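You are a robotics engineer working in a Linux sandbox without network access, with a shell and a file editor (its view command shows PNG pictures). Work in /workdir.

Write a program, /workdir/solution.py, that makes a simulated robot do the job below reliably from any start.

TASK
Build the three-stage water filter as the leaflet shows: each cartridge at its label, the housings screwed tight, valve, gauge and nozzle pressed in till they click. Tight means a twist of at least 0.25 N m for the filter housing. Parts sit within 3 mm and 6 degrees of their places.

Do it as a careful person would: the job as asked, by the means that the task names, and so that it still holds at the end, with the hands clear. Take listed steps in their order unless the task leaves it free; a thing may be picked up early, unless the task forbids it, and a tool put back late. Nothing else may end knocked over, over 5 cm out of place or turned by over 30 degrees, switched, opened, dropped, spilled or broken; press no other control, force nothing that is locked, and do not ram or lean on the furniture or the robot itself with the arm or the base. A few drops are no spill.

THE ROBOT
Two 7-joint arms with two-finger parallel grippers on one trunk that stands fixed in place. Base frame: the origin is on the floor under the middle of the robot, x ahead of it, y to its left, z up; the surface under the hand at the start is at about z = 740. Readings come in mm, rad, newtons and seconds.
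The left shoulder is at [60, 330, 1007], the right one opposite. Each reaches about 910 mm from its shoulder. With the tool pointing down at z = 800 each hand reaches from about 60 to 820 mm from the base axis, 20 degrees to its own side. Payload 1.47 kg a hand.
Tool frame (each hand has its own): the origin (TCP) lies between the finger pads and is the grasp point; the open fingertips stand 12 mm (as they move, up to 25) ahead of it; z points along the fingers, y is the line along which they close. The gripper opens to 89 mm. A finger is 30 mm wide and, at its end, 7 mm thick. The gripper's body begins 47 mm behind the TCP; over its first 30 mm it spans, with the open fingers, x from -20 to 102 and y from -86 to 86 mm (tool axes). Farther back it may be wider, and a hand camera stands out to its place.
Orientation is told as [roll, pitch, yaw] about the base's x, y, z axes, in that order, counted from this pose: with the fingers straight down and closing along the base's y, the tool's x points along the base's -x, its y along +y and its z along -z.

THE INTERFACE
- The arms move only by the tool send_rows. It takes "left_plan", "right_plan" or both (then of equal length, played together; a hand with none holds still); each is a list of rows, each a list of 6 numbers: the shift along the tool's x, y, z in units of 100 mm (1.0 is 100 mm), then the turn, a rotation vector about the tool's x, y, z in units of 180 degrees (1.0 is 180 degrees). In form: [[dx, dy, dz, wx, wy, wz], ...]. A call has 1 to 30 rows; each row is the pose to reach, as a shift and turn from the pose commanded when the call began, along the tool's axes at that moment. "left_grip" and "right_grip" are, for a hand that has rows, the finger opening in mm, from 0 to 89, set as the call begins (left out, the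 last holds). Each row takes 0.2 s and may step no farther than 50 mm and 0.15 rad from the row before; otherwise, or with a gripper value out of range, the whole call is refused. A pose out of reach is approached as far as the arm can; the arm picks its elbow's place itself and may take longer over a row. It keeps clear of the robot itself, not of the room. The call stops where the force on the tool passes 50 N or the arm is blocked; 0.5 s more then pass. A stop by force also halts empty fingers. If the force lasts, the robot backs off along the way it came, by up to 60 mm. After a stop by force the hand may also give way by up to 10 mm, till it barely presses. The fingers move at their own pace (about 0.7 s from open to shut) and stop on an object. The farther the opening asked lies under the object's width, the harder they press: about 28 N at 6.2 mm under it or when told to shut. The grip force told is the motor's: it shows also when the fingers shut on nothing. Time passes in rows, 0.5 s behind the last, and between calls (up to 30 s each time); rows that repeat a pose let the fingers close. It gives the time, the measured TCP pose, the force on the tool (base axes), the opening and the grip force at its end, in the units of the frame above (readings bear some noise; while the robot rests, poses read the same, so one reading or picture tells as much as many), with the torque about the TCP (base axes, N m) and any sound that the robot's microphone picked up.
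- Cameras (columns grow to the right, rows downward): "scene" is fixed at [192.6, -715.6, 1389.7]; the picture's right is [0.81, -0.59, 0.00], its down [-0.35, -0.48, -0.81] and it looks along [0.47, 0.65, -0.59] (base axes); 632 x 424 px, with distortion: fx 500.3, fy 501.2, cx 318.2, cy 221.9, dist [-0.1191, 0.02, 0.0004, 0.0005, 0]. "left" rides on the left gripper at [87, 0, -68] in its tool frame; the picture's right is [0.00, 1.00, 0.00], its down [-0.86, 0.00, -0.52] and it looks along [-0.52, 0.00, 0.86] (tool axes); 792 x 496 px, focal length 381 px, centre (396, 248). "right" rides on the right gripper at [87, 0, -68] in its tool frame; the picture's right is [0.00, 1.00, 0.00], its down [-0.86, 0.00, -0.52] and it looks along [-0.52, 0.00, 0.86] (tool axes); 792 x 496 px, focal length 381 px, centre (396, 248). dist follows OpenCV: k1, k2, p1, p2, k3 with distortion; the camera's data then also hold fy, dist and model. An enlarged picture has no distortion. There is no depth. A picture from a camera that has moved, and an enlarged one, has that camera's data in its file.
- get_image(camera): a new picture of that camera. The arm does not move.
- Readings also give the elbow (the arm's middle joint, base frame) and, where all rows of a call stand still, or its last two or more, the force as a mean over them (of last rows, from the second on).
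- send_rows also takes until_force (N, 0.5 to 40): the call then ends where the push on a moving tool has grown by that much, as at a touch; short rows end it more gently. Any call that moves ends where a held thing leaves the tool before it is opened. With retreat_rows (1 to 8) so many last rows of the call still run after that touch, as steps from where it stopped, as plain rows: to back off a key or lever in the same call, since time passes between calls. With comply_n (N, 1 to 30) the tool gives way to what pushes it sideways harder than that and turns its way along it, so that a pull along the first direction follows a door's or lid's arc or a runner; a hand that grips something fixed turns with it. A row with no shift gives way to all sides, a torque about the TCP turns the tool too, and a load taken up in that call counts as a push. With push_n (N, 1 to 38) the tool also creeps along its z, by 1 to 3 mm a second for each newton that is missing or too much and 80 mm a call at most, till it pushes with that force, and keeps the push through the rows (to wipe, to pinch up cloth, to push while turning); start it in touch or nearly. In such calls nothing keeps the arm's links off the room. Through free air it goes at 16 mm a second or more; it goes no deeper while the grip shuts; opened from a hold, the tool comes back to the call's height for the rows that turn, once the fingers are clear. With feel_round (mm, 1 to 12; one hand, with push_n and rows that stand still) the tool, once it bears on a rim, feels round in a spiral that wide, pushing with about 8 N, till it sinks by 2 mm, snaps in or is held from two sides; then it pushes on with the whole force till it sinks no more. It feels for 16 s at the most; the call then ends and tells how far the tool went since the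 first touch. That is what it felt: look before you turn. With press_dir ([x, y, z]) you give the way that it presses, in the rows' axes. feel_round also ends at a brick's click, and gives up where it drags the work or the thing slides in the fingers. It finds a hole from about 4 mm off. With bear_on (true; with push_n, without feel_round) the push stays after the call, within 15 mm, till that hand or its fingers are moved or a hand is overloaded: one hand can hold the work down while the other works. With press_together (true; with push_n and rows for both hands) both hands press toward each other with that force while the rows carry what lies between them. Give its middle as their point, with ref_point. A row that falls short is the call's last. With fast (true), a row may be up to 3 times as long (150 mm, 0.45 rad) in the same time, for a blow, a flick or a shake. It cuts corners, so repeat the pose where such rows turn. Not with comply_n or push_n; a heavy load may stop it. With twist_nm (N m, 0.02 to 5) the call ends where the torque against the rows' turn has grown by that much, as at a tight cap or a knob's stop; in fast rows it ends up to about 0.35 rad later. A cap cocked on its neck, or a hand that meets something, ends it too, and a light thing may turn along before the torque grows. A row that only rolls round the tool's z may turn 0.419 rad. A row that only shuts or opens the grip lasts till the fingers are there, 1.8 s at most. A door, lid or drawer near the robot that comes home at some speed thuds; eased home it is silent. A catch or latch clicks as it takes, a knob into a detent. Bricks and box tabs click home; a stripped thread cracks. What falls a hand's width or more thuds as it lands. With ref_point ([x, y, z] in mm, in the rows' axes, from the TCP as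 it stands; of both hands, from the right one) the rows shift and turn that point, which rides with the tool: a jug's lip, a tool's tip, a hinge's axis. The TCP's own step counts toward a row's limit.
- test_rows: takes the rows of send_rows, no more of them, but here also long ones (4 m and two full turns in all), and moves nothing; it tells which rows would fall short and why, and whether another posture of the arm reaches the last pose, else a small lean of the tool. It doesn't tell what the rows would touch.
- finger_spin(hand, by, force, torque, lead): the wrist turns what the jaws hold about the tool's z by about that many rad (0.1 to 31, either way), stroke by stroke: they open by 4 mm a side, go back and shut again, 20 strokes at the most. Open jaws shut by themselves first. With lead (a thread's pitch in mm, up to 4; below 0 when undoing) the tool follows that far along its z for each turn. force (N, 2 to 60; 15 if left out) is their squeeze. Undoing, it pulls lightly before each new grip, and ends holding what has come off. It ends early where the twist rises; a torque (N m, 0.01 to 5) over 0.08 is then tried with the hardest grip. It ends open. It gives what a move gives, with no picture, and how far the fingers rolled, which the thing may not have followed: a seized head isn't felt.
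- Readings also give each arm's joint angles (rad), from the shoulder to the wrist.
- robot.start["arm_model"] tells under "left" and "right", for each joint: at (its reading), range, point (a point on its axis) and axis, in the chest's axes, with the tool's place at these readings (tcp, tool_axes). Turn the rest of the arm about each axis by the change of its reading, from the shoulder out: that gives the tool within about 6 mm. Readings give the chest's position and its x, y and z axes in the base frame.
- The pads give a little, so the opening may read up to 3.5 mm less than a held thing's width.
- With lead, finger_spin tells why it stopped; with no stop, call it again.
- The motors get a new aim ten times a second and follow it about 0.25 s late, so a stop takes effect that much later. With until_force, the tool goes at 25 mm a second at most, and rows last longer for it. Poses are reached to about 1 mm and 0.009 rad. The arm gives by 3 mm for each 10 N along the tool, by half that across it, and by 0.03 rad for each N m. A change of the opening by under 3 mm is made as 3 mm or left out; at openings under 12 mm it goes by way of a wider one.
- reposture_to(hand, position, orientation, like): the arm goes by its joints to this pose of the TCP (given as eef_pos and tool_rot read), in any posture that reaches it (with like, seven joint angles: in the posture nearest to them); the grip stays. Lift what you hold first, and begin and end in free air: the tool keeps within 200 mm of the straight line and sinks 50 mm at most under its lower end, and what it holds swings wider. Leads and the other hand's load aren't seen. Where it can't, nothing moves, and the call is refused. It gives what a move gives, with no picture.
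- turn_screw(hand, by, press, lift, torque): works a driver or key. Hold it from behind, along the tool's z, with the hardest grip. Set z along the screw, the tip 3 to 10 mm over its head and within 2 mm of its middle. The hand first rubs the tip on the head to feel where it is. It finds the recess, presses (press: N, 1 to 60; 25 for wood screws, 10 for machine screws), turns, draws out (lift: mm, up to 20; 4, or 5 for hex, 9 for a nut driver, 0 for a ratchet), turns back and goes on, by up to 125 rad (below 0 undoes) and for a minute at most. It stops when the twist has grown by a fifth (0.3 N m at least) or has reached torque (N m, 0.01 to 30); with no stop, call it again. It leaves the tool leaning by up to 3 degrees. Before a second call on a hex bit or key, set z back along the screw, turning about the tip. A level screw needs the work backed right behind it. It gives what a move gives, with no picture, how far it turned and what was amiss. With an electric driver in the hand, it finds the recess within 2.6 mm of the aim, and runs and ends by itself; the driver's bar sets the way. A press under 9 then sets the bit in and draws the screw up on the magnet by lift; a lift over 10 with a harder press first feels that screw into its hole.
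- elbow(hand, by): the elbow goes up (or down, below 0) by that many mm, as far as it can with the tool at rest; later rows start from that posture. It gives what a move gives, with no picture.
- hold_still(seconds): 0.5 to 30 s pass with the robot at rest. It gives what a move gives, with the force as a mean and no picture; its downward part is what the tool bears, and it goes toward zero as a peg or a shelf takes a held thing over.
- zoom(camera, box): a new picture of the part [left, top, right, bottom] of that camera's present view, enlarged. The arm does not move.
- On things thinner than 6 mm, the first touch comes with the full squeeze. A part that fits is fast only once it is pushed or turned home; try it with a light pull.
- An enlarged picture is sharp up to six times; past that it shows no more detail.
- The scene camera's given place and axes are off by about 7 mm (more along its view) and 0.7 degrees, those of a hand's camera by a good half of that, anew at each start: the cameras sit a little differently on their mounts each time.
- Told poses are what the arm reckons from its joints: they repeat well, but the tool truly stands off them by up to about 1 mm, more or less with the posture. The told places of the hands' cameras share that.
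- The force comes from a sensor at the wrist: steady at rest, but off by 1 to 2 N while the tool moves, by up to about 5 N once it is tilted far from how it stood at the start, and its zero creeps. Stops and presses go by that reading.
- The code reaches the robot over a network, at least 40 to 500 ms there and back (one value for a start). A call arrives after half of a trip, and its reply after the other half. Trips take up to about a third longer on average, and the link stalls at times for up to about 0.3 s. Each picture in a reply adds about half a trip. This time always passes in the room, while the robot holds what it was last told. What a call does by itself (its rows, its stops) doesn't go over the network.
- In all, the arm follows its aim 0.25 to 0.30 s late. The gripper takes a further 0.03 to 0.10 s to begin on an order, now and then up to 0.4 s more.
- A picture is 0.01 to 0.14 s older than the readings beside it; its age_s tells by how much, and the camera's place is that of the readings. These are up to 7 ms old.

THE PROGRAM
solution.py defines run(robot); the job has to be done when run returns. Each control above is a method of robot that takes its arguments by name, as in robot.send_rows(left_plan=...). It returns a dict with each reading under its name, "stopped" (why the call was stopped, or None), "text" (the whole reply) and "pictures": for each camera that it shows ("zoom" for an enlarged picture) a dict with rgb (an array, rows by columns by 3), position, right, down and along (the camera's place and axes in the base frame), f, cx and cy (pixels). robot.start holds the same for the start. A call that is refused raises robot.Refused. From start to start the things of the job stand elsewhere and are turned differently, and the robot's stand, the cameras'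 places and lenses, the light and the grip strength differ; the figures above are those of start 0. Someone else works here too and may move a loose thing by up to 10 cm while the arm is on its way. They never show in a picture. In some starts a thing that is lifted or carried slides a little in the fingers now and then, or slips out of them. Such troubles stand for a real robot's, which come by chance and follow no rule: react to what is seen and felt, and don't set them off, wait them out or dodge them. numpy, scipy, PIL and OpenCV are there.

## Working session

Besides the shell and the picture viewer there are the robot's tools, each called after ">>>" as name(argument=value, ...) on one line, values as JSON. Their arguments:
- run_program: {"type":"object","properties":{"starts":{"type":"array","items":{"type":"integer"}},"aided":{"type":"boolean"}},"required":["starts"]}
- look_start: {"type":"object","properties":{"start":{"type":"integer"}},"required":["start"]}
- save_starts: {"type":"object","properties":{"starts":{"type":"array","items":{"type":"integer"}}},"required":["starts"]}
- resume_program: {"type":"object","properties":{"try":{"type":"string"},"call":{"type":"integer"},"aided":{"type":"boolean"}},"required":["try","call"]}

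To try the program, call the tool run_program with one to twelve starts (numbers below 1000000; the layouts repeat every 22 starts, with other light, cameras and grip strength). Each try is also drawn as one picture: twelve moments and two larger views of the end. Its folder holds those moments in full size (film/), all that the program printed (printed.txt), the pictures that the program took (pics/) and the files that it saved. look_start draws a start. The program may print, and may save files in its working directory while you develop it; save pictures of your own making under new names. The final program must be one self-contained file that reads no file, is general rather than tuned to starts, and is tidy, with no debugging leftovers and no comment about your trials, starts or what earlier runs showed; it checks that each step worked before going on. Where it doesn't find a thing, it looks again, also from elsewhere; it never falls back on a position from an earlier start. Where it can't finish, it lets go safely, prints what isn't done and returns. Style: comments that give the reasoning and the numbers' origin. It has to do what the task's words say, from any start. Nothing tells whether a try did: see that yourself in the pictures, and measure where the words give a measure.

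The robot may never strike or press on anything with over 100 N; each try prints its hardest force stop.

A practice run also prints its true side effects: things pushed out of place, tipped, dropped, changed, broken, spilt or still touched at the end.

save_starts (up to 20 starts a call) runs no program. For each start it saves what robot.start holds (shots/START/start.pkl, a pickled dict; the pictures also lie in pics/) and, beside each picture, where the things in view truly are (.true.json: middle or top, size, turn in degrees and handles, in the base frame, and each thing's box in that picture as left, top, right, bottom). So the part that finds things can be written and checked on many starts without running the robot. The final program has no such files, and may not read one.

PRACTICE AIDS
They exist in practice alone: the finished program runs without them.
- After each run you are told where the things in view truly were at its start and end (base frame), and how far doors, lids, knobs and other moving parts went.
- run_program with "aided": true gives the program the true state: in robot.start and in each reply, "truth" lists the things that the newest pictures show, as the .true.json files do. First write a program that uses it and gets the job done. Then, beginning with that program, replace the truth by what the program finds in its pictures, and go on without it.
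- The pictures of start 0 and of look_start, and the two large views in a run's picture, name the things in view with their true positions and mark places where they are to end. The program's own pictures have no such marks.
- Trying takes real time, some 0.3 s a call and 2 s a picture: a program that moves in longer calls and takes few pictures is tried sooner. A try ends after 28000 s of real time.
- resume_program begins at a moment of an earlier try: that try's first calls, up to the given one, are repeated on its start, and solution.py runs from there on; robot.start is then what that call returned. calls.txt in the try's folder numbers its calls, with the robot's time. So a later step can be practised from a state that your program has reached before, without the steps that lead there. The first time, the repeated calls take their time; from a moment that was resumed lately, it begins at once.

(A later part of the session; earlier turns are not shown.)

```bash
cd /workdir && cat src/p3_*.py src/p4_*.py
```

```text
# ---------------------------------------------------------------------------
# The arms: kinematics, and the commands of the robot in base-frame poses.
# ---------------------------------------------------------------------------

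TOOL_DOWN = np.diag([-1.0, 1.0, -1.0])  # the tool's axes where roll, pitch and yaw read zero
JOINT_RESERVE = 0.1    # plans stay this far from the joints' ends, to leave room for corrections
LEAST_EASE = 0.1       # reached with the elbow some 10 mm short of its full stretch
WRIST_BEND = (-1.2, 2.3)  # joint 6: beyond these the hand folds onto the forearm
WILLING = np.array([1, 1, 0.3, 1, 0.6, 1, 1])  # joint 3 swings the elbow aside, so it is spared


def axis_turns(axis, angles):
    """Rotation matrices about one axis, by Rodrigues' formula."""
    x, y, z = axis
    k = np.array([[0, -z, y], [z, 0, -x], [-y, x, 0]])
    return np.eye(3) + np.sin(angles)[:, None, None] * k + (1 - np.cos(angles))[:, None, None] * (k @ k)


class Chain:
    """The kinematics of one arm, for many postures at once."""

    def __init__(self, model, chest):
        self.zero, self.limits = np.array(model["at"]), np.array(model["range"])
        self.points = apply(chest, model["point"])
        self.axes = unit(np.array(model["axis"]) @ chest[:3, :3].T)
        self.tool = chest @ pose(Rotation.from_matrix(np.array(model["tool_axes"]).T).as_matrix(), model["tcp"])
        self.shoulder = self.points[0]

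    def forward(self, joints):
        """The tool's poses, and a point on and the direction of each joint's axis."""
        joints = np.atleast_2d(joints)
        frames = np.tile(np.eye(4), (len(joints), 1, 1))
        points, axes = [], []
        for i, (point, axis) in enumerate(zip(self.points, self.axes)):
            points.append(frames[:, :3, :3] @ point + frames[:, :3, 3])
            axes.append(frames[:, :3, :3] @ axis)
            frames[:, :3, :3] = frames[:, :3, :3] @ axis_turns(axis, joints[:, i] - self.zero[i])
            frames[:, :3, 3] = points[-1] - frames[:, :3, :3] @ point
        return frames @ self.tool, np.stack(points, 1), np.stack(axes, 1)

    def slopes(self, joints):
        """The tool's poses and how each joint moves it; 300 mm weigh as much as one radian."""
        tools, points, axes = self.forward(joints)
        return tools, np.concatenate([np.cross(axes, tools[:, None, :3, 3] - points) / 300, axes], 2)

    def solve(self, targets, seeds=None):
        """Postures for tool poses, and which of them are fit for use."""
        targets = np.reshape(targets, (-1, 4, 4))
        joints = self.first_guess(targets) if seeds is None else np.array(np.broadcast_to(seeds, (len(targets), 7)))
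        busy = np.arange(len(targets))
        for _ in range(30):
            tools, slopes = self.slopes(joints[busy])
            error = np.hstack([(targets[busy, :3, 3] - tools[:, :3, 3]) / 300, Rotation.from_matrix(
                targets[busy, :3, :3] @ tools[:, :3, :3].transpose(0, 2, 1)).as_rotvec()])
            far = np.linalg.norm(error, axis=1) > 1e-3
            busy = busy[far]
            if not len(busy):
                break
            slopes = slopes[far] * WILLING[:, None]
            step = WILLING * np.linalg.solve(slopes @ slopes.transpose(0, 2, 1) + 1e-3 * np.eye(7),
                                             slopes @ error[far, :, None])[..., 0]
            joints[busy] += step / np.maximum(1, np.abs(step).max(1, keepdims=True) / 0.4)
            joints[busy, 3] = np.maximum(joints[busy, 3], 0.4)
        if seeds is None:
            joints[:, 6] = wrap(joints[:, 6])
        good = ((joints > self.limits[:, 0] + JOINT_RESERVE) & (joints < self.limits[:, 1] - JOINT_RESERVE)).all(1)
        good &= (joints[:, 5] > WRIST_BEND[0]) & (joints[:, 5] < WRIST_BEND[1])
        good &= self.ease(joints) > LEAST_EASE
        good[busy] = False
        return joints, good

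    def first_guess(self, targets):
        """The elbow straight above the line from shoulder to wrist, far from the table."""
        wrist = targets[:, :3, 3] - 250 * targets[:, :3, 2] - self.shoulder
        joints = np.tile([0, 0.3, 0, 1.5, 0, 1.2, 0], (len(targets), 1)).astype(float)
        joints[:, 0] = np.arctan2(wrist[:, 1], wrist[:, 0]) * self.axes[0, 2]
        # The last joint only rolls the tool, so it is set at once and not searched for.
        tools, _, axes = self.forward(joints)
        joints[:, 6] = np.arctan2((np.cross(tools[:, :3, 0], targets[:, :3, 0]) * axes[:, 6]).sum(1),
                                  (tools[:, :3, 0] * targets[:, :3, 0]).sum(1))
        return joints

    def ease(self, joints):
        """How readily the tool moves in its hardest direction: zero in a singular posture."""
        return np.linalg.svd(self.slopes(joints)[1], compute_uv=False)[:, -1]

# ---------------------------------------------------------------------------
# Seeing. Colours suggest where a thing may be; its model's edges, matched with
# the edges in the pictures, then say whether and exactly where it is there.
# ---------------------------------------------------------------------------

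FAINT = 5.0  # grey levels per pixel: an edge this steep counts half; the grain makes about 1.5
TRIALS = np.random.default_rng(0).normal(size=(2500, 6)) * (np.arange(2500) > 0)[:, None]
USUAL_CAST = np.float32((1.03, 1, 0.91))  # of the table under the room's warm light
CELL = 4.0   # mm, of the plan of the table on which colours are gathered


def ramp(values, zero, one):
    return np.clip((values - zero) / (one - zero), 0, 1)


def twist(x):
    return shift(*x[:3]) @ turn(*x[3:])


class View:
    """One picture of a hand's camera."""

    def __init__(self, picture, arm):
        self.arm, self.tool, self.opening = arm, arm.pose, round(arm.opening)
        axes = np.column_stack([picture[name] for name in ("right", "down", "along")])
        self.told = pose(Rotation.from_matrix(axes).as_matrix(), picture["position"])
        self.focal, self.centre = picture["f"], np.array([picture["cx"], picture["cy"]]) - 0.5
        rgb = cv2.GaussianBlur(picture["rgb"].astype(np.float32), (0, 0), 0.8)
        # Most of what is not strongly coloured is the grey table, which gives light and colour cast away.
        rgb /= USUAL_CAST
        some = rgb[::4, ::4].reshape(-1, 3)
        plain = some[(some.min(1) > 0.78 * some.max(1)) & (some.max(1) > 70)]
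        rgb /= np.median(plain, axis=0) if len(plain) > 300 else 130
        self.size = rgb.shape[1::-1]
        self.colours = self.sort_colours(rgb)
        grey = rgb.mean(2, keepdims=True)
        vivid = 75 * (grey + 1.5 * (rgb - grey))  # edges between colours are trusted more than those of shadows
        self.slopes = [cv2.Sobel(vivid, -1, *order, scale=1 / 8) for order in ((1, 0), (0, 1))]
        self.align()

    @staticmethod
    def sort_colours(rgb):
        """How well each pixel passes for each colour. The table is (1, 1, 1); the bounds are
        those between which the parts stay from deep shade to glare."""
        light = rgb.mean(2)
        warm, cold = ((rgb[..., i] - rgb[..., 1]) / (3 * light + 0.1) for i in (0, 2))
        hue, depth = np.degrees(np.arctan2(cold, warm)), np.hypot(warm, cold)
        plain = ramp(depth, 0.09, 0.05)
        contrast = cv2.morphologyEx(light, cv2.MORPH_GRADIENT, np.ones((5, 5)))
        streaks = cv2.dilate(cv2.morphologyEx(light, cv2.MORPH_TOPHAT, np.ones((11, 11))), np.ones((3, 3)))

        def hues(low, high, least):
            return ramp(hue, low - 7, low) * ramp(hue, high + 7, high) * ramp(depth, least / 2, least)

        colours = {"blue": hues(95, 145, 0.11), "red": hues(-15, 12, 0.13), "orange": hues(-50, -24, 0.2),
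                   "wood": hues(-64, -32, 0.07) * ramp(depth, 0.26, 0.19), "brass": hues(-78, -55, 0.18),
                   "white": plain * ramp(light, 1.1, 1.35), "dark": plain * ramp(light, 0.85, 0.6),
                   "busy": plain * ramp(contrast, 0.15, 0.45), "gleam": plain * ramp(streaks, 0.1, 0.35),
                   "table": ramp(depth, 0.07, 0.04) * ramp(light, 0.3, 0.5)}
        return {name: (255 * share).astype(np.uint8) for name, share in colours.items()}

    def align(self):
        """Takes on the camera's mounting as it is known now."""
        self.frame = self.told @ self.arm.mounting
        self.back, self.eye = inverse(self.frame), self.frame[:3, 3]
        self.free = 1 - self.outline(fingers(self.opening), self.tool, 4)

    def project(self, points):
        local = apply(self.back, points)
        return self.centre + self.focal * local[..., :2] / np.maximum(local[..., 2:], 1), local[..., 2]

    def outline(self, solids, where, margin):
        """The pixels that solids cover, and `margin` pixels round them."""
        mask = np.zeros(self.size[::-1], np.uint8)
        for solid in solids:
            pixels, depth = self.project(apply(where, solid.edges(apply(inverse(where), self.eye), 6)[0]))
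            if (depth > 10).sum() > 2:
                cv2.fillConvexPoly(mask, cv2.convexHull(pixels[depth > 10].round().astype(np.int32)), 1)
        return cv2.dilate(mask, np.ones((2 * margin + 1,) * 2))

    def sample(self, image, pixels):
        pixels = np.float32(pixels).reshape(len(pixels), -1, 2)
        return cv2.remap(image, pixels, None, cv2.INTER_LINEAR)

    def sees(self, points, things=()):
        pixels, depth = self.project(points)
        seen = (depth > 20) & (pixels > 4).all(1) & (pixels < np.array(self.size) - 5).all(1)
        seen[seen] = self.free[tuple(pixels[seen, ::-1].round().astype(int).T)] > 0
        for thing in things:
            seen[seen] = ~thing.hides(points[seen], self.eye)
        return seen

    def on_plan(self, image, height, corner, cells):
        """An image of this view as it falls on a level plane, in cells from `corner` on."""
        lens = np.array([[self.focal, 0, self.centre[0]], [0, self.focal, self.centre[1]], [0, 0, 1]])
        plane = np.array([[CELL, 0, corner[0]], [0, CELL, corner[1]], [0, 0, height], [0, 0, 1]])
        return cv2.warpPerspective(image, lens @ self.back[:3] @ plane, tuple(cells),
                                   flags=cv2.WARP_INVERSE_MAP | cv2.INTER_LINEAR)


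class Edges:
    """A thing's visible edges in one view, and what the picture shows across each of their points."""

    def __init__(self, thing, view, others):
        self.view = view
        step = max(1.5, thing.kind.radius / 40, 3 * np.linalg.norm(thing.middle - view.eye) / view.focal)
        points, tangents = visible_edges(thing.kind.solids, apply(inverse(thing.pose), view.eye), step)
        points = apply(thing.pose, points)
        seen = view.sees(points, others)
        self.points, tangents = points[seen], tangents[seen] @ thing.pose[:3, :3].T
        self.pixels, depth = view.project(self.points)
        motion = (view.focal * view.back[:2, :3] - (self.pixels - view.centre)[..., None] * view.back[2, :3])
        motion /= depth[:, None, None]
        self.normals = unit((motion @ tangents[..., None])[..., 0])[:, ::-1] * (1, -1)
        self.pixels_per_mm = (self.normals[:, None] @ motion)[:, 0]

    def slopes(self, frame):
        """By how many pixels each point moves across its edge with a twist in the given frame."""
        linear = self.pixels_per_mm @ frame[:3, :3]
        return np.hstack([linear, np.cross(apply(inverse(frame), self.points), linear)])

    def crests(self, reach):
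        """For each point and each pixel up to `reach` across its edge: how clear an edge runs
        there alongside it (0 to 1), and its exact distance."""
        offsets = np.arange(-reach - 1, reach + 2)
        if not len(self.points):
            return np.zeros((2, 0, 2 * reach + 1))
        spots = self.pixels[:, None] + offsets[:, None] * self.normals[:, None]
        gx, gy = (self.view.sample(image, spots) for image in self.view.slopes)
        nx, ny = self.normals.T[..., None, None]
        across = np.linalg.norm(gx * nx + gy * ny, axis=2)
        steep = np.maximum(across - 2 * np.linalg.norm(gx * ny - gy * nx, axis=2), 0)[:, 1:-1]
        before, here, after = across[:, :-2], across[:, 1:-1], across[:, 2:]
        clear = ((here >= before) & (here > after)) * steep ** 2 / (steep ** 2 + FAINT ** 2)
        return clear, offsets[1:-1] + np.clip((after - before) / np.maximum(4 * here - 2 * (before + after), 1e-6), -0.5, 0.5)

    def nearest(self, reach):
        """The distance to the best edge within `reach` of each point, and its weight."""
        clear, distance = self.crests(reach)
        best = (clear * np.exp(-0.5 * (distance / (0.6 * reach)) ** 2)).argmax(1)[:, None]
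        return np.take_along_axis(distance, best, 1)[:, 0], np.take_along_axis(clear, best, 1)[:, 0]


def best_views(thing, views, others, count=3):
    """The views that show a thing largest."""
    some = thing.skin[::len(thing.kind.skin) // 30]
    worth = [view.sees(some, others).mean() / np.linalg.norm(thing.middle - view.eye) for view in views]
    return [views[i] for i in np.argsort(worth)[::-1][:count] if worth[i] > 0.3 * max(worth)]


def robust_step(slopes, distances, weights, so_far, scale):
    """A least-squares step, in units of the prior's spread, that ignores stray edges. As the
    errors of neighbouring points go together, each counts as if it were 2 pixels unsure."""
    step = np.zeros(len(so_far))
    for _ in range(5):
        weighted = slopes.T * weights / (1 + ((distances - slopes @ step) / scale) ** 2) / 2 ** 2
        step = np.linalg.solve(weighted @ slopes + np.eye(len(step)), weighted @ distances - so_far)
    return step


def colour_shares(thing, views, others, frame=np.eye(4), twists=np.zeros((1, 6))):
    """How much of its telling colours a thing would show after each of some small twists."""
    shares = []
    for colour, points in thing.kind.marks(thing.pose).items():
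        seen = [view.sees(points, others if colour in thing.kind.spots else [thing, *others]) for view in views]
        if np.sum(seen) > 5:
            local = apply(inverse(frame), points)
            moved = apply(frame, local + twists[:, None, :3] + np.cross(twists[:, None, 3:], local))
            shares.append(np.hstack([view.sample(view.colours[colour], view.project(moved[:, some])[0])
                                     for view, some in zip(views, seen) if some.any()]).mean(1) / 255)
    return np.mean(shares, 0) if shares else np.full(len(twists), 0.1)


def weigh(kind, edges, colours):
    """One figure from the two kinds of evidence. Chrome mirrors the table, so its outline says less
    than its gleam."""
    trust = 0.4 if "gleam" in kind.spots else 1
    return np.maximum(edges, 0) ** trust * colours ** (1.5 - trust)


def fit(thing, views, others, doubt, frame=None, rough=False):
    """Moves a thing's pose onto its edges and colours in the views. `doubt` is the spread of the
    pose so far, as a twist in `frame` (if left out: the base's axes, at the thing's middle)."""
    frame = shift(*thing.middle) if frame is None else frame
    start, doubt, total = inverse(frame) @ thing.pose, np.array(doubt, float), np.zeros(6)
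    others = [other for other in others if other is not thing]
    # First all points vote on many trial poses: that is not misled by highlights and stripes.
    for share, reach in ((1, 0),) if rough else ((1, 0), (0.35, 0), (0, 3), (0, 2)):
        edges = [Edges(thing, view, others) for view in views]
        if sum(len(e.points) for e in edges) < 10:
            return
        centre = frame @ shift(*total[:3] * doubt[:3])
        slopes = np.vstack([e.slopes(centre) for e in edges]) * doubt
        if share:
            blur = share * np.percentile(np.linalg.norm(slopes, axis=1), 80)
            reach = int(min(2.5 * blur, 50)) + 2
            clear = np.vstack([e.crests(reach)[0] for e in edges])
            width = max(1.5, 0.3 * blur)
            votes = grey_dilation(clear, structure=-(np.arange(-int(width), int(width) + 1)[None] / (width + 1)) ** 2)
            trials = share * TRIALS[:700 if rough else None] * (doubt > 0)
            few = slice(None, None, len(slopes) // 250 + 1)
            places = np.clip(np.rint(slopes[few] @ trials.T).astype(int) + reach, 0, 2 * reach)
            tally = weigh(thing.kind, np.take_along_axis(votes[few], places, 1).mean(0),
                          colour_shares(thing, views, others, centre, trials * doubt) + 0.05)
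            total = total + trials[(tally * (1 - 0.008 * ((total + trials) ** 2).sum(1))).argmax()]
        else:
            distances, weights = (np.concatenate(part) for part in zip(*(e.nearest(reach) for e in edges)))
            total = total + robust_step(slopes, distances, weights, total, reach / 3)
        thing.pose = frame @ twist(total * doubt) @ start


def edge_share(thing, views, others):
    """The share of a thing's edges that the views bear out, or None if too few are in sight."""
    others = [other for other in others if other is not thing]
    found = [Edges(thing, view, others).nearest(3) for view in views]
    shares = [share for distances, weights in found for share in weights * ramp(np.abs(distances), 2.5, 1)]
    return np.mean(shares) if len(shares) > 15 else None


def merit(thing, views, others):
    """How well the views bear a thing out, from 0 to 1."""
    others = [other for other in others if other is not thing]
    return weigh(thing.kind, edge_share(thing, views, others) or 0, colour_shares(thing, views, others)[0])


def calibrate(arms, manifold, views):
    """Finds how the hands' cameras really sit, from views of the manifold from several sides.
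    The priors are the 4 mm and 0.4 degrees by which their mountings are said to be off."""
    doubt = np.array([(4, 4, 4, 0.007, 0.007, 0.007)] * len(arms) + [(10, 10, 0, 0, 0, 0.03)])
    total, frame = np.zeros(doubt.size), manifold.pose
    for reach in (16, 12, 8, 6, 4, 3, 2, 2):
        edges = [Edges(manifold, view, ()) for view in views]
        slopes = np.vstack([np.hstack([-e.slopes(e.view.frame) * (e.view.arm is arm) for arm in arms]
                                      + [e.slopes(manifold.pose)]) for e in edges])
        distances, weights = (np.concatenate(part) for part in zip(*(e.nearest(reach) for e in edges)))
        total += robust_step(slopes * doubt.ravel(), distances, weights, total, reach / 3)
        twists = total.reshape(-1, 6) * doubt
        manifold.pose = frame @ twist(twists[-1])
        for arm, error in zip(arms, twists):
            arm.mounting = twist(error)
        for view in views:
            view.align()


class Plan:
    """The colours that several views show over a part of the table, seen from above."""

    def __init__(self, views, known, low, high):
        self.views, self.known = views, known
        self.corner = np.array(low, float)
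        self.cells = np.ceil((np.array(high) - low) / CELL).astype(int)
        self.pictures, self.levels = {}, {}

    def unexplained(self, view, colour):
        """The pixels of a colour, leaving out those that known things account for."""
        if (view, colour) not in self.pictures:
            counts = view.free.copy()
            for thing in self.known:
                solids = [s for s in thing.kind.solids if s.colour == colour or colour in ("busy", "gleam") and s.colour != "wood"
                          or thing.kind in (LEAFLET, RING) and colour != "wood"]
                if solids:
                    counts &= 1 - view.outline(solids, thing.pose, 3)
            self.pictures[view, colour] = np.dstack([view.colours[colour] * counts / np.float32(255), counts])
        return self.pictures[view, colour]

    def share(self, colour, height):
        """For each cell, the share of the views that show a colour at that height above it."""
        level = 8 * round(height / 8)
        if (colour, level) not in self.levels:
            both = sum(view.on_plan(self.unexplained(view, colour), level, self.corner, self.cells) for view in self.views)
            self.levels[colour, level] = both[..., 0] / (both[..., 1] + 0.3)
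        return self.levels[colour, level]

    def table(self):
        """The outline of the table's top, the largest grey patch, less a rim of 40 mm."""
        grey = cv2.morphologyEx(np.uint8(self.share("table", TABLE) > 0.55), cv2.MORPH_OPEN, np.ones((7, 7)))
        patch = max(cv2.findContours(grey, cv2.RETR_EXTERNAL, cv2.CHAIN_APPROX_SIMPLE)[0], key=cv2.contourArea)
        top = cv2.erode(cv2.fillConvexPoly(0 * grey, cv2.convexHull(patch), 1), np.ones((21, 21)), borderValue=0)
        return np.float32(cv2.convexHull(cv2.findNonZero(top))[:, 0] * CELL + self.corner)

    def suspects(self, kind, rest, period, table):
        """Poses in one kind of rest at which a thing's colours show, the likeliest first."""
        allowed = np.zeros(self.cells[::-1], np.uint8)
        cv2.fillConvexPoly(allowed, np.int32((table - self.corner) / CELL), 1)
        found, marks = [], kind.marks(shift(z=TABLE) @ rest)
        for yaw in np.arange(0, period - 0.01, rad(5 if kind.radius > 100 else 15)) if period else (0,):
            tally = allowed
            for colour, points in marks.items():
                points = apply(turn(z=yaw), points)
                tally = tally * sum(np.roll(self.share(colour, z), (-round(y / CELL), -round(x / CELL)), (0, 1))
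                                    for x, y, z in points) / len(points)
            rows, columns = np.nonzero((tally == cv2.dilate(tally, np.ones((7, 7)))) & (tally > 0.2 * tally.max()))
            found += [(tally[r, c], (c, r), yaw) for r, c in zip(rows, columns)]
        for _, cell, yaw in sorted(found, reverse=True)[:150]:
            yield shift(*self.corner + CELL * np.array(cell), TABLE) @ turn(z=yaw) @ rest

    def possible(self, thing, propped):
        """Whether a thing would have something to rest on, and not be inside another."""
        skin = thing.skin
        gaps = np.array([other.distance(skin) for other in self.known] + [skin[:, 2] - TABLE])
        resting = gaps[:-1].min() < 7 if propped else gaps.min() < 4
        return resting and (gaps < -2).mean(1).max() < 0.35 and (gaps[:-1] < 1).mean(1).max(initial=0) < 0.45

    def search(self, kind, table, fallen=False):
        """The best match for a kind of thing that is not one of the known things, and its merit.
        A thing that may have fallen is also looked for on top of the others, and leaning on them."""
        holder, seats = SEATS.get(kind, (None, ()))
        seated = self.best(kind, [([thing.pose @ seat for thing in self.known if thing.kind is holder for seat in seats], 0)])
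        if seated[0] > 0.2:
            return seated
        level = self.best(kind, [(self.suspects(kind, rest, period, table), period) for rest, period in kind.rests])
        if not fallen or level[0] > 0.5 or not kind.propped:
            return level
        propped = self.best(kind, [(self.suspects(kind, rest, 2 * math.pi, table), 1) for rest in kind.propped], True)
        return propped if propped[0] > level[0] + 0.05 else level

    def best(self, kind, groups, propped=False):
        tried = []
        for poses, period in groups:
            turning = (0.03 if kind.radius > 100 else 0.12) * bool(period)
            doubt = np.array((5, 5, 4 * propped, 0.12 * propped, 0.12 * propped, turning))
            things = (thing for thing in (Thing(kind, where) for where in poses) if self.possible(thing, propped))
            for thing in itertools.islice(things, 16 if period and not propped else 8):
                views = best_views(thing, self.views, self.known, 2 + propped)
                fit(thing, views, self.known, doubt, rough=True)
                tried.append((merit(thing, views, self.known), thing, doubt))
        best = 0, None
        for _, thing, doubt in sorted(tried, key=lambda entry: -entry[0])[:5]:
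            views = best_views(thing, self.views, self.known, 4)
            fit(thing, views, self.known, doubt * (0.8 if propped else 0.45))
            if self.possible(thing, propped):
                best = max(best, (merit(thing, views, self.known), thing), key=lambda pair: pair[0])
        return best
```

```bash
cd /workdir && cat src/p5_*.py src/p6_*.py
```

```text
# ---------------------------------------------------------------------------
# Moving.
# ---------------------------------------------------------------------------

GIVE = 0.3  # mm by which the arm yields to each newton
STRIDE = np.array([1, 1, 1, 1, 0.7, 0.7, 0.4])  # stages of a swing for each radian that a joint goes


class Trouble(Exception):
    """A step went otherwise than planned; maybe a thing was lost. The job looks again and tries anew."""

    def __init__(self, reason, lost=None):
        super().__init__(reason)
        self.lost = lost


def raised(where, height):
    return shift(z=height) @ where


def apart(a, b):
    return np.linalg.norm(a[:3, 3] - b[:3, 3])


def twisted(a, b):
    return np.linalg.norm(rotation_vector(inverse(a) @ b))


def partway(a, b, share):
    way = inverse(a) @ b
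    return a @ shift(*share * way[:3, 3]) @ turn(*share * rotation_vector(way))


class Arm:
    """One arm, with its latest readings and what it holds."""

    def __init__(self, robot, name):
        self.robot, self.name = robot, name
        start = robot.start
        chest = pose(Rotation.from_matrix(np.transpose(start["chest axes"])).as_matrix(), start["chest position"])
        self.chain = Chain(start["arm_model"][name], chest)
        self.side = 1 if name == "left" else -1
        self.mounting = np.eye(4)          # how the camera truly sits, against how it is told to
        self.load, self.held = None, None  # the thing in the fingers, and its pose in the tool frame
        self.clicks = 0
        self.read(start)
        self.aim = self.pose               # the commanded pose, from which rows are counted

    def read(self, reply):
        def reading(name):
            return np.array(reply[f"{self.name}_{name}"], float)

        self.pose = pose(Rotation.from_euler("xyz", reading("tool_rot")).as_matrix() @ TOOL_DOWN, reading("eef_pos"))
        self.joints, self.force = reading("joint angles"), reading("wrist_force")
        self.opening = float(reading("grip_width"))
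        if self.load:
            self.load.pose = self.pose @ self.held

    def call(self, control, aim, **arguments):
        """Calls a control that should leave the tool commanded to `aim`. Says why it stopped, if it did."""
        reply = getattr(self.robot, control)(**arguments)
        self.read(reply)
        self.clicks += bool(re.search("heard.*(snap|click)", reply["text"]))
        stopped = reply["stopped"] or ""
        if aim is not None and "on the row's line" in stopped and apart(self.aim, aim) > 0.1:
            way = (aim - self.aim)[:3, 3]
            aim = partway(self.aim, aim, (self.pose - self.aim)[:3, 3] @ way / (way @ way))
        elif aim is None or stopped:
            aim = self.pose
        self.aim = aim
        if self.load and ("left the tool" in stopped or self.opening < 2):
            thing, self.load = self.load, None
            raise Trouble(f"the {thing.kind.name} left the fingers", thing)
        if "passed its limit" in stopped or "blocked" in stopped:
            raise Trouble(stopped)
        return stopped

    def follow(self, poses, grip=None, **options):
        """Goes through some poses, one row each."""
        steps = [inverse(self.aim) @ p for p in poses]
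        options[self.name + "_plan"] = [[*(s[:3, 3] / 100).tolist(), *(rotation_vector(s) / math.pi).tolist()] for s in steps]
        if grip is not None:
            options[self.name + "_grip"] = float(grip)
        return self.call("send_rows", None if "push_n" in options else poses[-1], **options)

    def line(self, target, step=25.0, **options):
        """Goes straight to a pose, by `step` mm a row (a row takes 0.2 s)."""
        start, stopped = self.aim, ""
        count = math.ceil(max(apart(start, target) / step, twisted(start, target) / 0.12) - 0.02)
        for first in range(0, count, 30):
            stopped = stopped or self.follow([partway(start, target, (i + 1) / count)
                                              for i in range(first, min(first + 30, count))], **options)
        return stopped

    def settle(self, target):
        """Goes to a pose in free air. Friction in the joints leaves up to 0.8 mm; more is taken up."""
        self.line(target, 10)
        if apart(self.pose, target) > 0.9:
            self.aim = partway(self.aim, self.pose, 0.7)
            self.line(target)

    def touch(self, target, force, step=1.2):
        """Goes straight toward a pose till it is held up, and says whether it was. A stop comes
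        0.25 s late, in which rows of 1.2 mm add 5 N. As the force reads off while the arm moves,
        a stop counts only if it comes twice at the same place."""
        for again in range(6):
            before = self.pose
            if not self.line(target, step, until_force=force):
                return again > 0 and apart(self.pose, before) < 0.8
            if again and apart(self.pose, before) < 0.8:
                break
        return True

    def grip(self, opening):
        self.follow([self.aim], np.clip(opening, 0, WIDEST))

    def swing(self, joints):
        """Goes by the joints to a posture, in stages so short that the arm keeps to the planned way."""
        for stage in np.linspace(self.joints, joints, 2 + int(np.abs((joints - self.joints) * STRIDE).max()))[1:]:
            tool = self.chain.forward(stage)[0][0]
            try:
                self.call("reposture_to", tool, hand=self.name, position=tool[:3, 3].tolist(), like=stage.tolist(),
                          orientation=Rotation.from_matrix(tool[:3, :3] @ TOOL_DOWN).as_euler("xyz").tolist())
            except self.robot.Refused:
                self.line(tool)

    def picture(self):
        return View(self.robot.get_image(camera=self.name)["pictures"][self.name], self)


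# ---------------------------------------------------------------------------
# Planning: where the arms have room, how a thing can be gripped, and the ways
# between two postures.
# ---------------------------------------------------------------------------

AMPLE = 20.0       # the room kept on the way; more is not measured
OVER_TABLE = 1.5   # left under the fingertips; the tool stands off its reading by up to 1 mm
FOREARM = 62.0     # radius
HOVER = 70.0       # from this far above its grip the hand's camera sees a thing whole
CRUISE = TABLE + 105  # no loose thing reaches up to here, wherever it may have been moved
LEANS = [rad(sign * angle) for angle in (15, 30, 40, 50, 60, 75, 90) for sign in (1, -1)] + [0.0]
ROUND = [turn(z=rad(angle)) for angle in range(0, 360, 15)]

Grip = collections.namedtuple("Grip", "cost tool held width")
Stance = collections.namedtuple("Stance", "cost arm tool joints opening back")
Move = collections.namedtuple("Move", "cost thing grip pick put")


@functools.lru_cache(None)
def probe(opening):
    """Points on the hand, and how far each has to stay from things: more where they are sparse."""
    parts = [(solid, 4, 1.5) if isinstance(solid, Block) else (solid, 8, 3.5) for solid in fingers(opening)]
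    parts += [(solid, 12, 7.0) for solid in PALM]
    skins = [solid.skin(step) for solid, step, _ in parts]
    return np.vstack(skins), np.concatenate([[need] * len(skin) for skin, (_, _, need) in zip(skins, parts)])


def body(arm, tools, joints, opening, load=None):
    """Points on the hand, its load and the forearm in some postures, and the room that each needs."""
    points, needs = probe(round(opening))
    if load is not None:
        points, needs = np.vstack([points, load]), np.concatenate([needs, np.ones(len(load))])
    tools = np.reshape(tools, (-1, 4, 4))
    hand = points @ tools[:, :3, :3].transpose(0, 2, 1) + tools[:, None, :3, 3]
    _, links, _ = arm.chain.forward(joints)
    forearm = np.linspace(links[:, 3], links[:, 4], 9, axis=1)
    return np.hstack([hand, forearm]), np.concatenate([needs, [FOREARM] * 9])


def between(local, grow=0.0):
    """Of points in the frame of the pads' centre, those that lie between the pads."""
    x, _, z = local.T
    return local[(np.abs(x) < PAD + grow) & (z < PAD + grow) & (z > PAD - 44)]


def lowered(pads, skin, height):
    """Centres the pads on what lies between them, their lowest corner no lower than `height`.
    Returns their pose and the points of the skin in its frame."""
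    for _ in range(2):
        across = between(apply(inverse(pads), skin))[:, 1]
        across = across if len(across) else np.zeros(1)
        pads = pads @ shift(y=(across.min() + across.max()) / 2)
        corner = pads[2, 3] - np.abs(pads[2, :3]) @ (PAD, np.ptp(across) / 2 + 11, PAD)
        pads = raised(pads, max(0, height - corner))
    return pads, apply(inverse(pads), skin)


def grip_at(cost, pads, width, where):
    tool = pads @ shift(z=PAD - fingertip(width))
    return Grip(cost, tool, inverse(tool) @ where, width)


def rod_grips(thing):
    """The ways to grip a part across its axis, so that it can be fitted."""
    kind = thing.kind
    upright = abs(thing.pose[2, 2]) > 0.85
    ends = [thing.pose]
    if kind.reversible and not upright:
        ends.append(thing.pose @ shift(z=2 * kind.middle[2]) @ turn(x=math.pi))
    for where in ends:
        skin = apply(where, kind.skin)
        level = math.atan2(where[2, 1], where[2, 0])
        spins = ([(0, spin) for spin in ROUND] if upright else
                 [(0.6 * abs(roll), turn(z=level + half + rad(12 * roll))) for half in (0, math.pi) for roll in (0, 1, -1)])
        for (penalty, spin), lean, (rank, height) in itertools.product(spins, LEANS, enumerate(kind.holds)):
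            wanted = where @ shift(z=height) @ spin @ pose(TOOL_DOWN) @ turn(y=lean)
            if wanted[2, 2] > 0.05:
                continue
            pads, local = lowered(wanted, skin, TABLE + OVER_TABLE)
            if np.abs((inverse(pads) @ wanted)[::2, 3]).max() < PAD - 3:
                grip = grip_at(0.3 * rank + penalty, pads, min(np.ptp(between(local)[:, 1]), WIDEST), where)
                # The camera should see the part's lower end from the side, to aim it at its place.
                sight = np.linalg.norm(np.cross(unit(grip.held[:3, 3] - CAMERA[:3, 3]), grip.held[:3, 2]))
                yield grip._replace(cost=grip.cost + ramp(sight, 0.5, 0.2))


def level_grips(thing):
    """Pads that close about level on a thing: in every direction and lean, at every place."""
    skin = apply(thing.pose, thing.kind.fine)
    top, middle = skin[:, 2].max(), thing.middle
    heights = [TABLE + OVER_TABLE] if top < TABLE + 21 else [top - 10, top - 18]
    for yaw, lean, roll in itertools.product(ROUND, (0, 15, -15, 30, -30, -45, -60), (0, 8, -8)):
        attitude = yaw @ pose(TOOL_DOWN) @ turn(y=-rad(lean)) @ turn(x=rad(roll))
        aside = (skin - middle) @ yaw[:3, 0]
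        for place, height in itertools.product(spread(aside.min() - 10, aside.max() + 10, 3 + thing.kind.radius / 15), heights):
            near = skin[np.abs(aside - place) < 26]
            pads = shift(*(middle + place * yaw[:3, 0])[:2], height + PAD) @ attitude
            yield (0.03 * abs(roll) + 0.01 * abs(place), *lowered(pads, near, height))


def loose_grips(thing):
    """Any firm grip, to get a thing out of a corner. It is firm if both pads bear with their faces,
    not their edges, at places that lie opposite within the angle of friction."""
    for cost, pads, local in level_grips(thing):
        inner, outer = between(local, -3), between(local, 1.5)
        if len(inner) and 7 < np.ptp(outer[:, 1]) < min(np.ptp(inner[:, 1]) + 1.5, WIDEST - 5):
            a, b = (inner[side * inner[:, 1] > (side * inner[:, 1]).max() - 0.7][:, ::2] for side in (-1, 1))
            offset = np.maximum(0, np.maximum(a.min(0) - b.max(0), b.min(0) - a.max(0)))
            if np.linalg.norm(offset) < 0.2 * np.ptp(inner[:, 1]):
                yield grip_at(cost + 0.5, pads, np.ptp(inner[:, 1]), thing.pose)


def turning_grips(thing):
    """Pads that close aslant on the middle of a lying part, and so turn it into their own direction."""
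    for cost, pads, local in level_grips(thing):
        slant = abs(pads[:3, 1] @ thing.pose[:3, 2])
        hub = apply(inverse(pads) @ thing.pose, (0, 0, thing.kind.middle[2]))
        inside = between(local, 1.5)[:, 1]
        if 0.25 < slant < 0.87 and np.linalg.norm(np.cross(hub, pads[2, :3])) < 7 and len(inside) and np.ptp(inside) < WIDEST - 14:
            yield grip_at(cost + slant, pads @ shift(z=fingertip(np.ptp(inside)) - fingertip(20)), np.ptp(inside), thing.pose)


def ring_tool(centre, side, attitude, reach, opening):
    """The tool with its outer pad `reach` from a centre, and its lowest corner at that centre's
    height. A leaning finger meets the ring only with the part of its end that is near that corner."""
    slope = attitude[2, 0]
    corner = -math.copysign(PAD, slope)
    bearing = corner * (1 - min(1, 3 / max(abs(slope) * 2 * PAD, 1e-6)))
    tool = shift(*centre + (reach - opening / 2) * side) @ attitude @ shift(-bearing, 0, -fingertip(opening))
    return raised(tool, (bearing - corner) * slope)


def ring_grips(thing, sides, floor):
    """Grips on a ring's wall, which leave it round. The fingertips stand 3 mm over its underside,
    or over the `floor` inside it; they feel their way from there."""
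    for (cost, side), half, lean in itertools.product(sides, (0, math.pi), (0, 8, -8, 16, -16, 24, -24)):
        attitude = turn(z=math.atan2(side[1], side[0]) + math.pi / 2 + half) @ pose(TOOL_DOWN) @ turn(y=rad(lean))
        centre = thing.pose[:3, 3].copy()
        centre[2] = 3 + max(centre[2] - RING_RADIUS * side @ thing.pose[:3, 2], floor)
        tool = ring_tool(centre, side, attitude, RING_RADIUS * abs(thing.pose[2, 2]) + 5.6, 20)
        level = shift(*thing.pose[:2, 3], centre[2] - 3)
        yield Grip(cost + abs(lean) / 8, tool, inverse(tool) @ level, 6)


class Room:
    """The things on the table as obstacles, and what the arms can do among them."""

    def __init__(self, arms, things, cruise=CRUISE):
        self.arms, self.things, self.cruise = arms, things, cruise

    def gaps(self, points, needs, without):
        """For each posture, by how much it keeps off the things, and how low it reaches."""
        gaps = np.full(points.shape[:2], AMPLE)
        needs = np.broadcast_to(needs, gaps.shape)
        under = points[..., 2] - needs
        for thing in self.things:
            if thing is not without:
                near = under < thing.skin[:, 2].max() + AMPLE
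                near[near] = np.linalg.norm(points[near] - thing.middle, axis=1) < thing.kind.radius + needs[near] + AMPLE
                if near.any():
                    gaps[near] = np.minimum(gaps[near], thing.distance(points[near]) - needs[near])
        return gaps.min(1), under.min(1)

    @staticmethod
    def reachable(arm, tools, rise):
        """For the tool poses that an arm reaches, also from `rise` above: the strain, index and posture."""
        tools = np.reshape(tools, (-1, 4, 4))
        joints, good = arm.chain.solve(tools)
        strain = np.zeros(len(tools))
        if good.any():
            higher, fine = arm.chain.solve(raised(tools[good], rise), joints[good])
            ease = np.minimum(arm.chain.ease(joints[good]), arm.chain.ease(higher))
            down = -tools[good, 2, 2]
            strain[good] = (ramp(ease, 0.2, LEAST_EASE) + 0.15 * np.abs(joints[good, 4]) + 0.1 * np.abs(joints[good, 2])
                            + 0.5 * ramp(np.abs(joints[good, 6]), 2.6, 3) + 0.4 * (1 - down) + ramp(down, 0.5, 0))
            good[good] = fine
        return [(strain[i], i, joints[i]) for i in np.flatnonzero(good)]

    def stance(self, cost, arm, tool, joints, thing, grip):
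        """An arm with its fingers open round a thing, if they have room for that and a way out:
        straight up, or first back along the fingers, which also lets a low hand's camera see it."""
        own = Thing(thing.kind, tool @ grip.held)
        for play, penalty in ((14, 0), (7, 0.6)):
            opening = min(grip.width + play, WIDEST)
            points, needs = body(arm, tool, joints, opening)
            (gap,), (lowest,) = self.gaps(points, needs, thing)
            for back in ((0, 45) if tool[2, 2] < -0.45 else (45, 0)) if gap > 0 and lowest > TABLE - 1 else ():
                way = [-back * share * tool[:3, 2] for share in (0, 0.33, 0.67, 1) if back or not share]
                moved = points + np.array(way + [way[-1] + height * UP for height in (12, 24, 36, 48)])[:, None]
                if (thing.kind is RING or (own.distance(moved) - needs).min() > 0) and self.gaps(moved, needs, thing)[0].min() > 0:
                    return Stance(cost + penalty + 0.8 * ramp(gap, 6, 0), arm, tool, joints, opening, back)
        return None

    def put(self, arm, thing, grip, goals, rise):
        """The easiest stance for setting a thing down in one of some poses, each with its cost."""
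        tools = [where @ inverse(grip.held) for _, where in goals]
        best = None
        for cost, i, joints in sorted(((strain + goals[i][0], i, joints) for strain, i, joints in self.reachable(arm, tools, rise)),
                                      key=lambda entry: entry[0]):
            if best and best.cost <= cost:
                break
            stance = self.stance(cost, arm, tools[i], joints, thing, grip)
            if stance and (not best or stance.cost < best.cost):
                best = stance
        return best

    def move(self, thing, grips, goals, rise, limit=9.0):
        """The cheapest way to take a thing to one of some poses, if there is one under `limit`."""
        grips, best, puts = list(grips), None, {}
        picks = [(grips[i].cost + strain, arm, grips[i], joints) for arm in self.arms if grips
                 for strain, i, joints in self.reachable(arm, [grip.tool for grip in grips], HOVER)]
        for cost, arm, grip, joints in sorted(picks, key=lambda entry: entry[0]):
            if cost + 0.1 > limit:
                break
            pick = self.stance(cost, arm, grip.tool, joints, thing, grip)
            if pick and pick.cost < limit:
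                # Grips that hold the thing's axis alike fare alike at the goal.
                key = arm, *np.round(grip.held[:3, 2], 2), *np.round(grip.held[:3, 3])
                if key not in puts:
                    puts[key] = self.put(arm, thing, grip, goals, rise)
                if puts[key] and pick.cost + puts[key].cost < limit:
                    limit = pick.cost + puts[key].cost
                    best = Move(limit, thing, grip, pick, puts[key])
        return best

    def clearance(self, arm, tools, joints):
        """For an arm as it is now, with its load, in some postures: the room round it, and its
        height over the cruising level."""
        load = apply(arm.held, arm.load.kind.skin) if arm.load else None
        gaps, lowest = self.gaps(*body(arm, tools, joints, arm.opening, load), arm.load)
        return np.array([gaps, np.minimum(lowest - self.cruise, AMPLE)])

    def clear_above(self, arm, tool, joints):
        """The lowest pose straight above this one that has ample room, or else has most, and its posture."""
        tools = np.array([raised(tool, height) for height in range(0, 241, 15)])
        postures, good = arm.chain.solve(tools, joints)
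        good[0] = True
        worth = (1, 0.1) @ np.minimum(self.clearance(arm, tools, postures), AMPLE - 1)
        best = np.where(np.logical_and.accumulate(good), worth, -np.inf).argmax()
        return tools[best], postures[best]

    def straight(self, arm, tool, joints):
        """Whether a pose is so near, and the way there so free, that the tool can go straight."""
        if np.abs(joints - arm.joints).max() > 0.5 or apart(arm.pose, tool) > 120:
            return False
        postures = np.linspace(arm.joints, joints, 8)
        gaps = self.clearance(arm, [partway(arm.pose, tool, share) for share in np.linspace(0, 1, 8)], postures)[0]
        return gaps.min() > min(gaps[0], gaps[-1], 6) - 1

    def route(self, arm, goal):
        """Postures that lead from the arm's own to `goal`, with room all along the straight lines
        between their joint angles: the shortest way over some stops that lie higher or nearer."""
        ends = np.array([arm.joints, goal])
        seeds = np.repeat([*ends, ends.mean(0)], 10, 0)
        tools = arm.chain.forward(seeds)[0]
        inward = unit((arm.chain.shoulder - tools[:, :3, 3]) * (1, 1, 0))
        for tool, way, (up, back) in zip(tools, inward, itertools.cycle(itertools.product((25, 60, 120, 220, 330), (0, 140)))):
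            tool[:3, 3] += up * UP + back * way
        stops, good = arm.chain.solve(tools, seeds)
        stops = np.vstack([ends, stops[good], arm.chain.solve(parking(arm))[0]])
        least = np.minimum(self.clearance(arm, arm.chain.forward(ends)[0], ends).min(1) - 4, (AMPLE - 5, 0))
        lengths = np.linalg.norm((stops[:, None] - stops) * (1, 1, 0.7, 1, 0.4, 0.4, 0.15), axis=2)

        def free(a, b):
            postures = np.linspace(stops[a], stops[b], int(lengths[a, b] / 0.04) + 3)
            return all((self.clearance(arm, arm.chain.forward(some)[0], some).min(1) > least).all()
                       for some in (postures[::4], postures))

        heap, done = [(0, 0, [0])], set()
        while heap:
            _, length, path = heapq.heappop(heap)
            here = path[-1]
            if here in done or here and not free(path[-2], here):
                continue
            if here == 1:
                return stops[path[1:]]
            done.add(here)
            for onward in set(range(len(stops))) - done:
                longer = length + lengths[here, onward] + 0.1
                heapq.heappush(heap, (longer + lengths[onward, 1], longer, path + [onward]))
        raise Trouble(f"the {arm.name} arm has no free way to its goal")


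def parking(arm):
    """Beside the robot's chest: out of the other arm's way and sight, and above the leaflet."""
    return shift(250, 480 * arm.side, 1130) @ turn(z=math.pi) @ pose(TOOL_DOWN)
```

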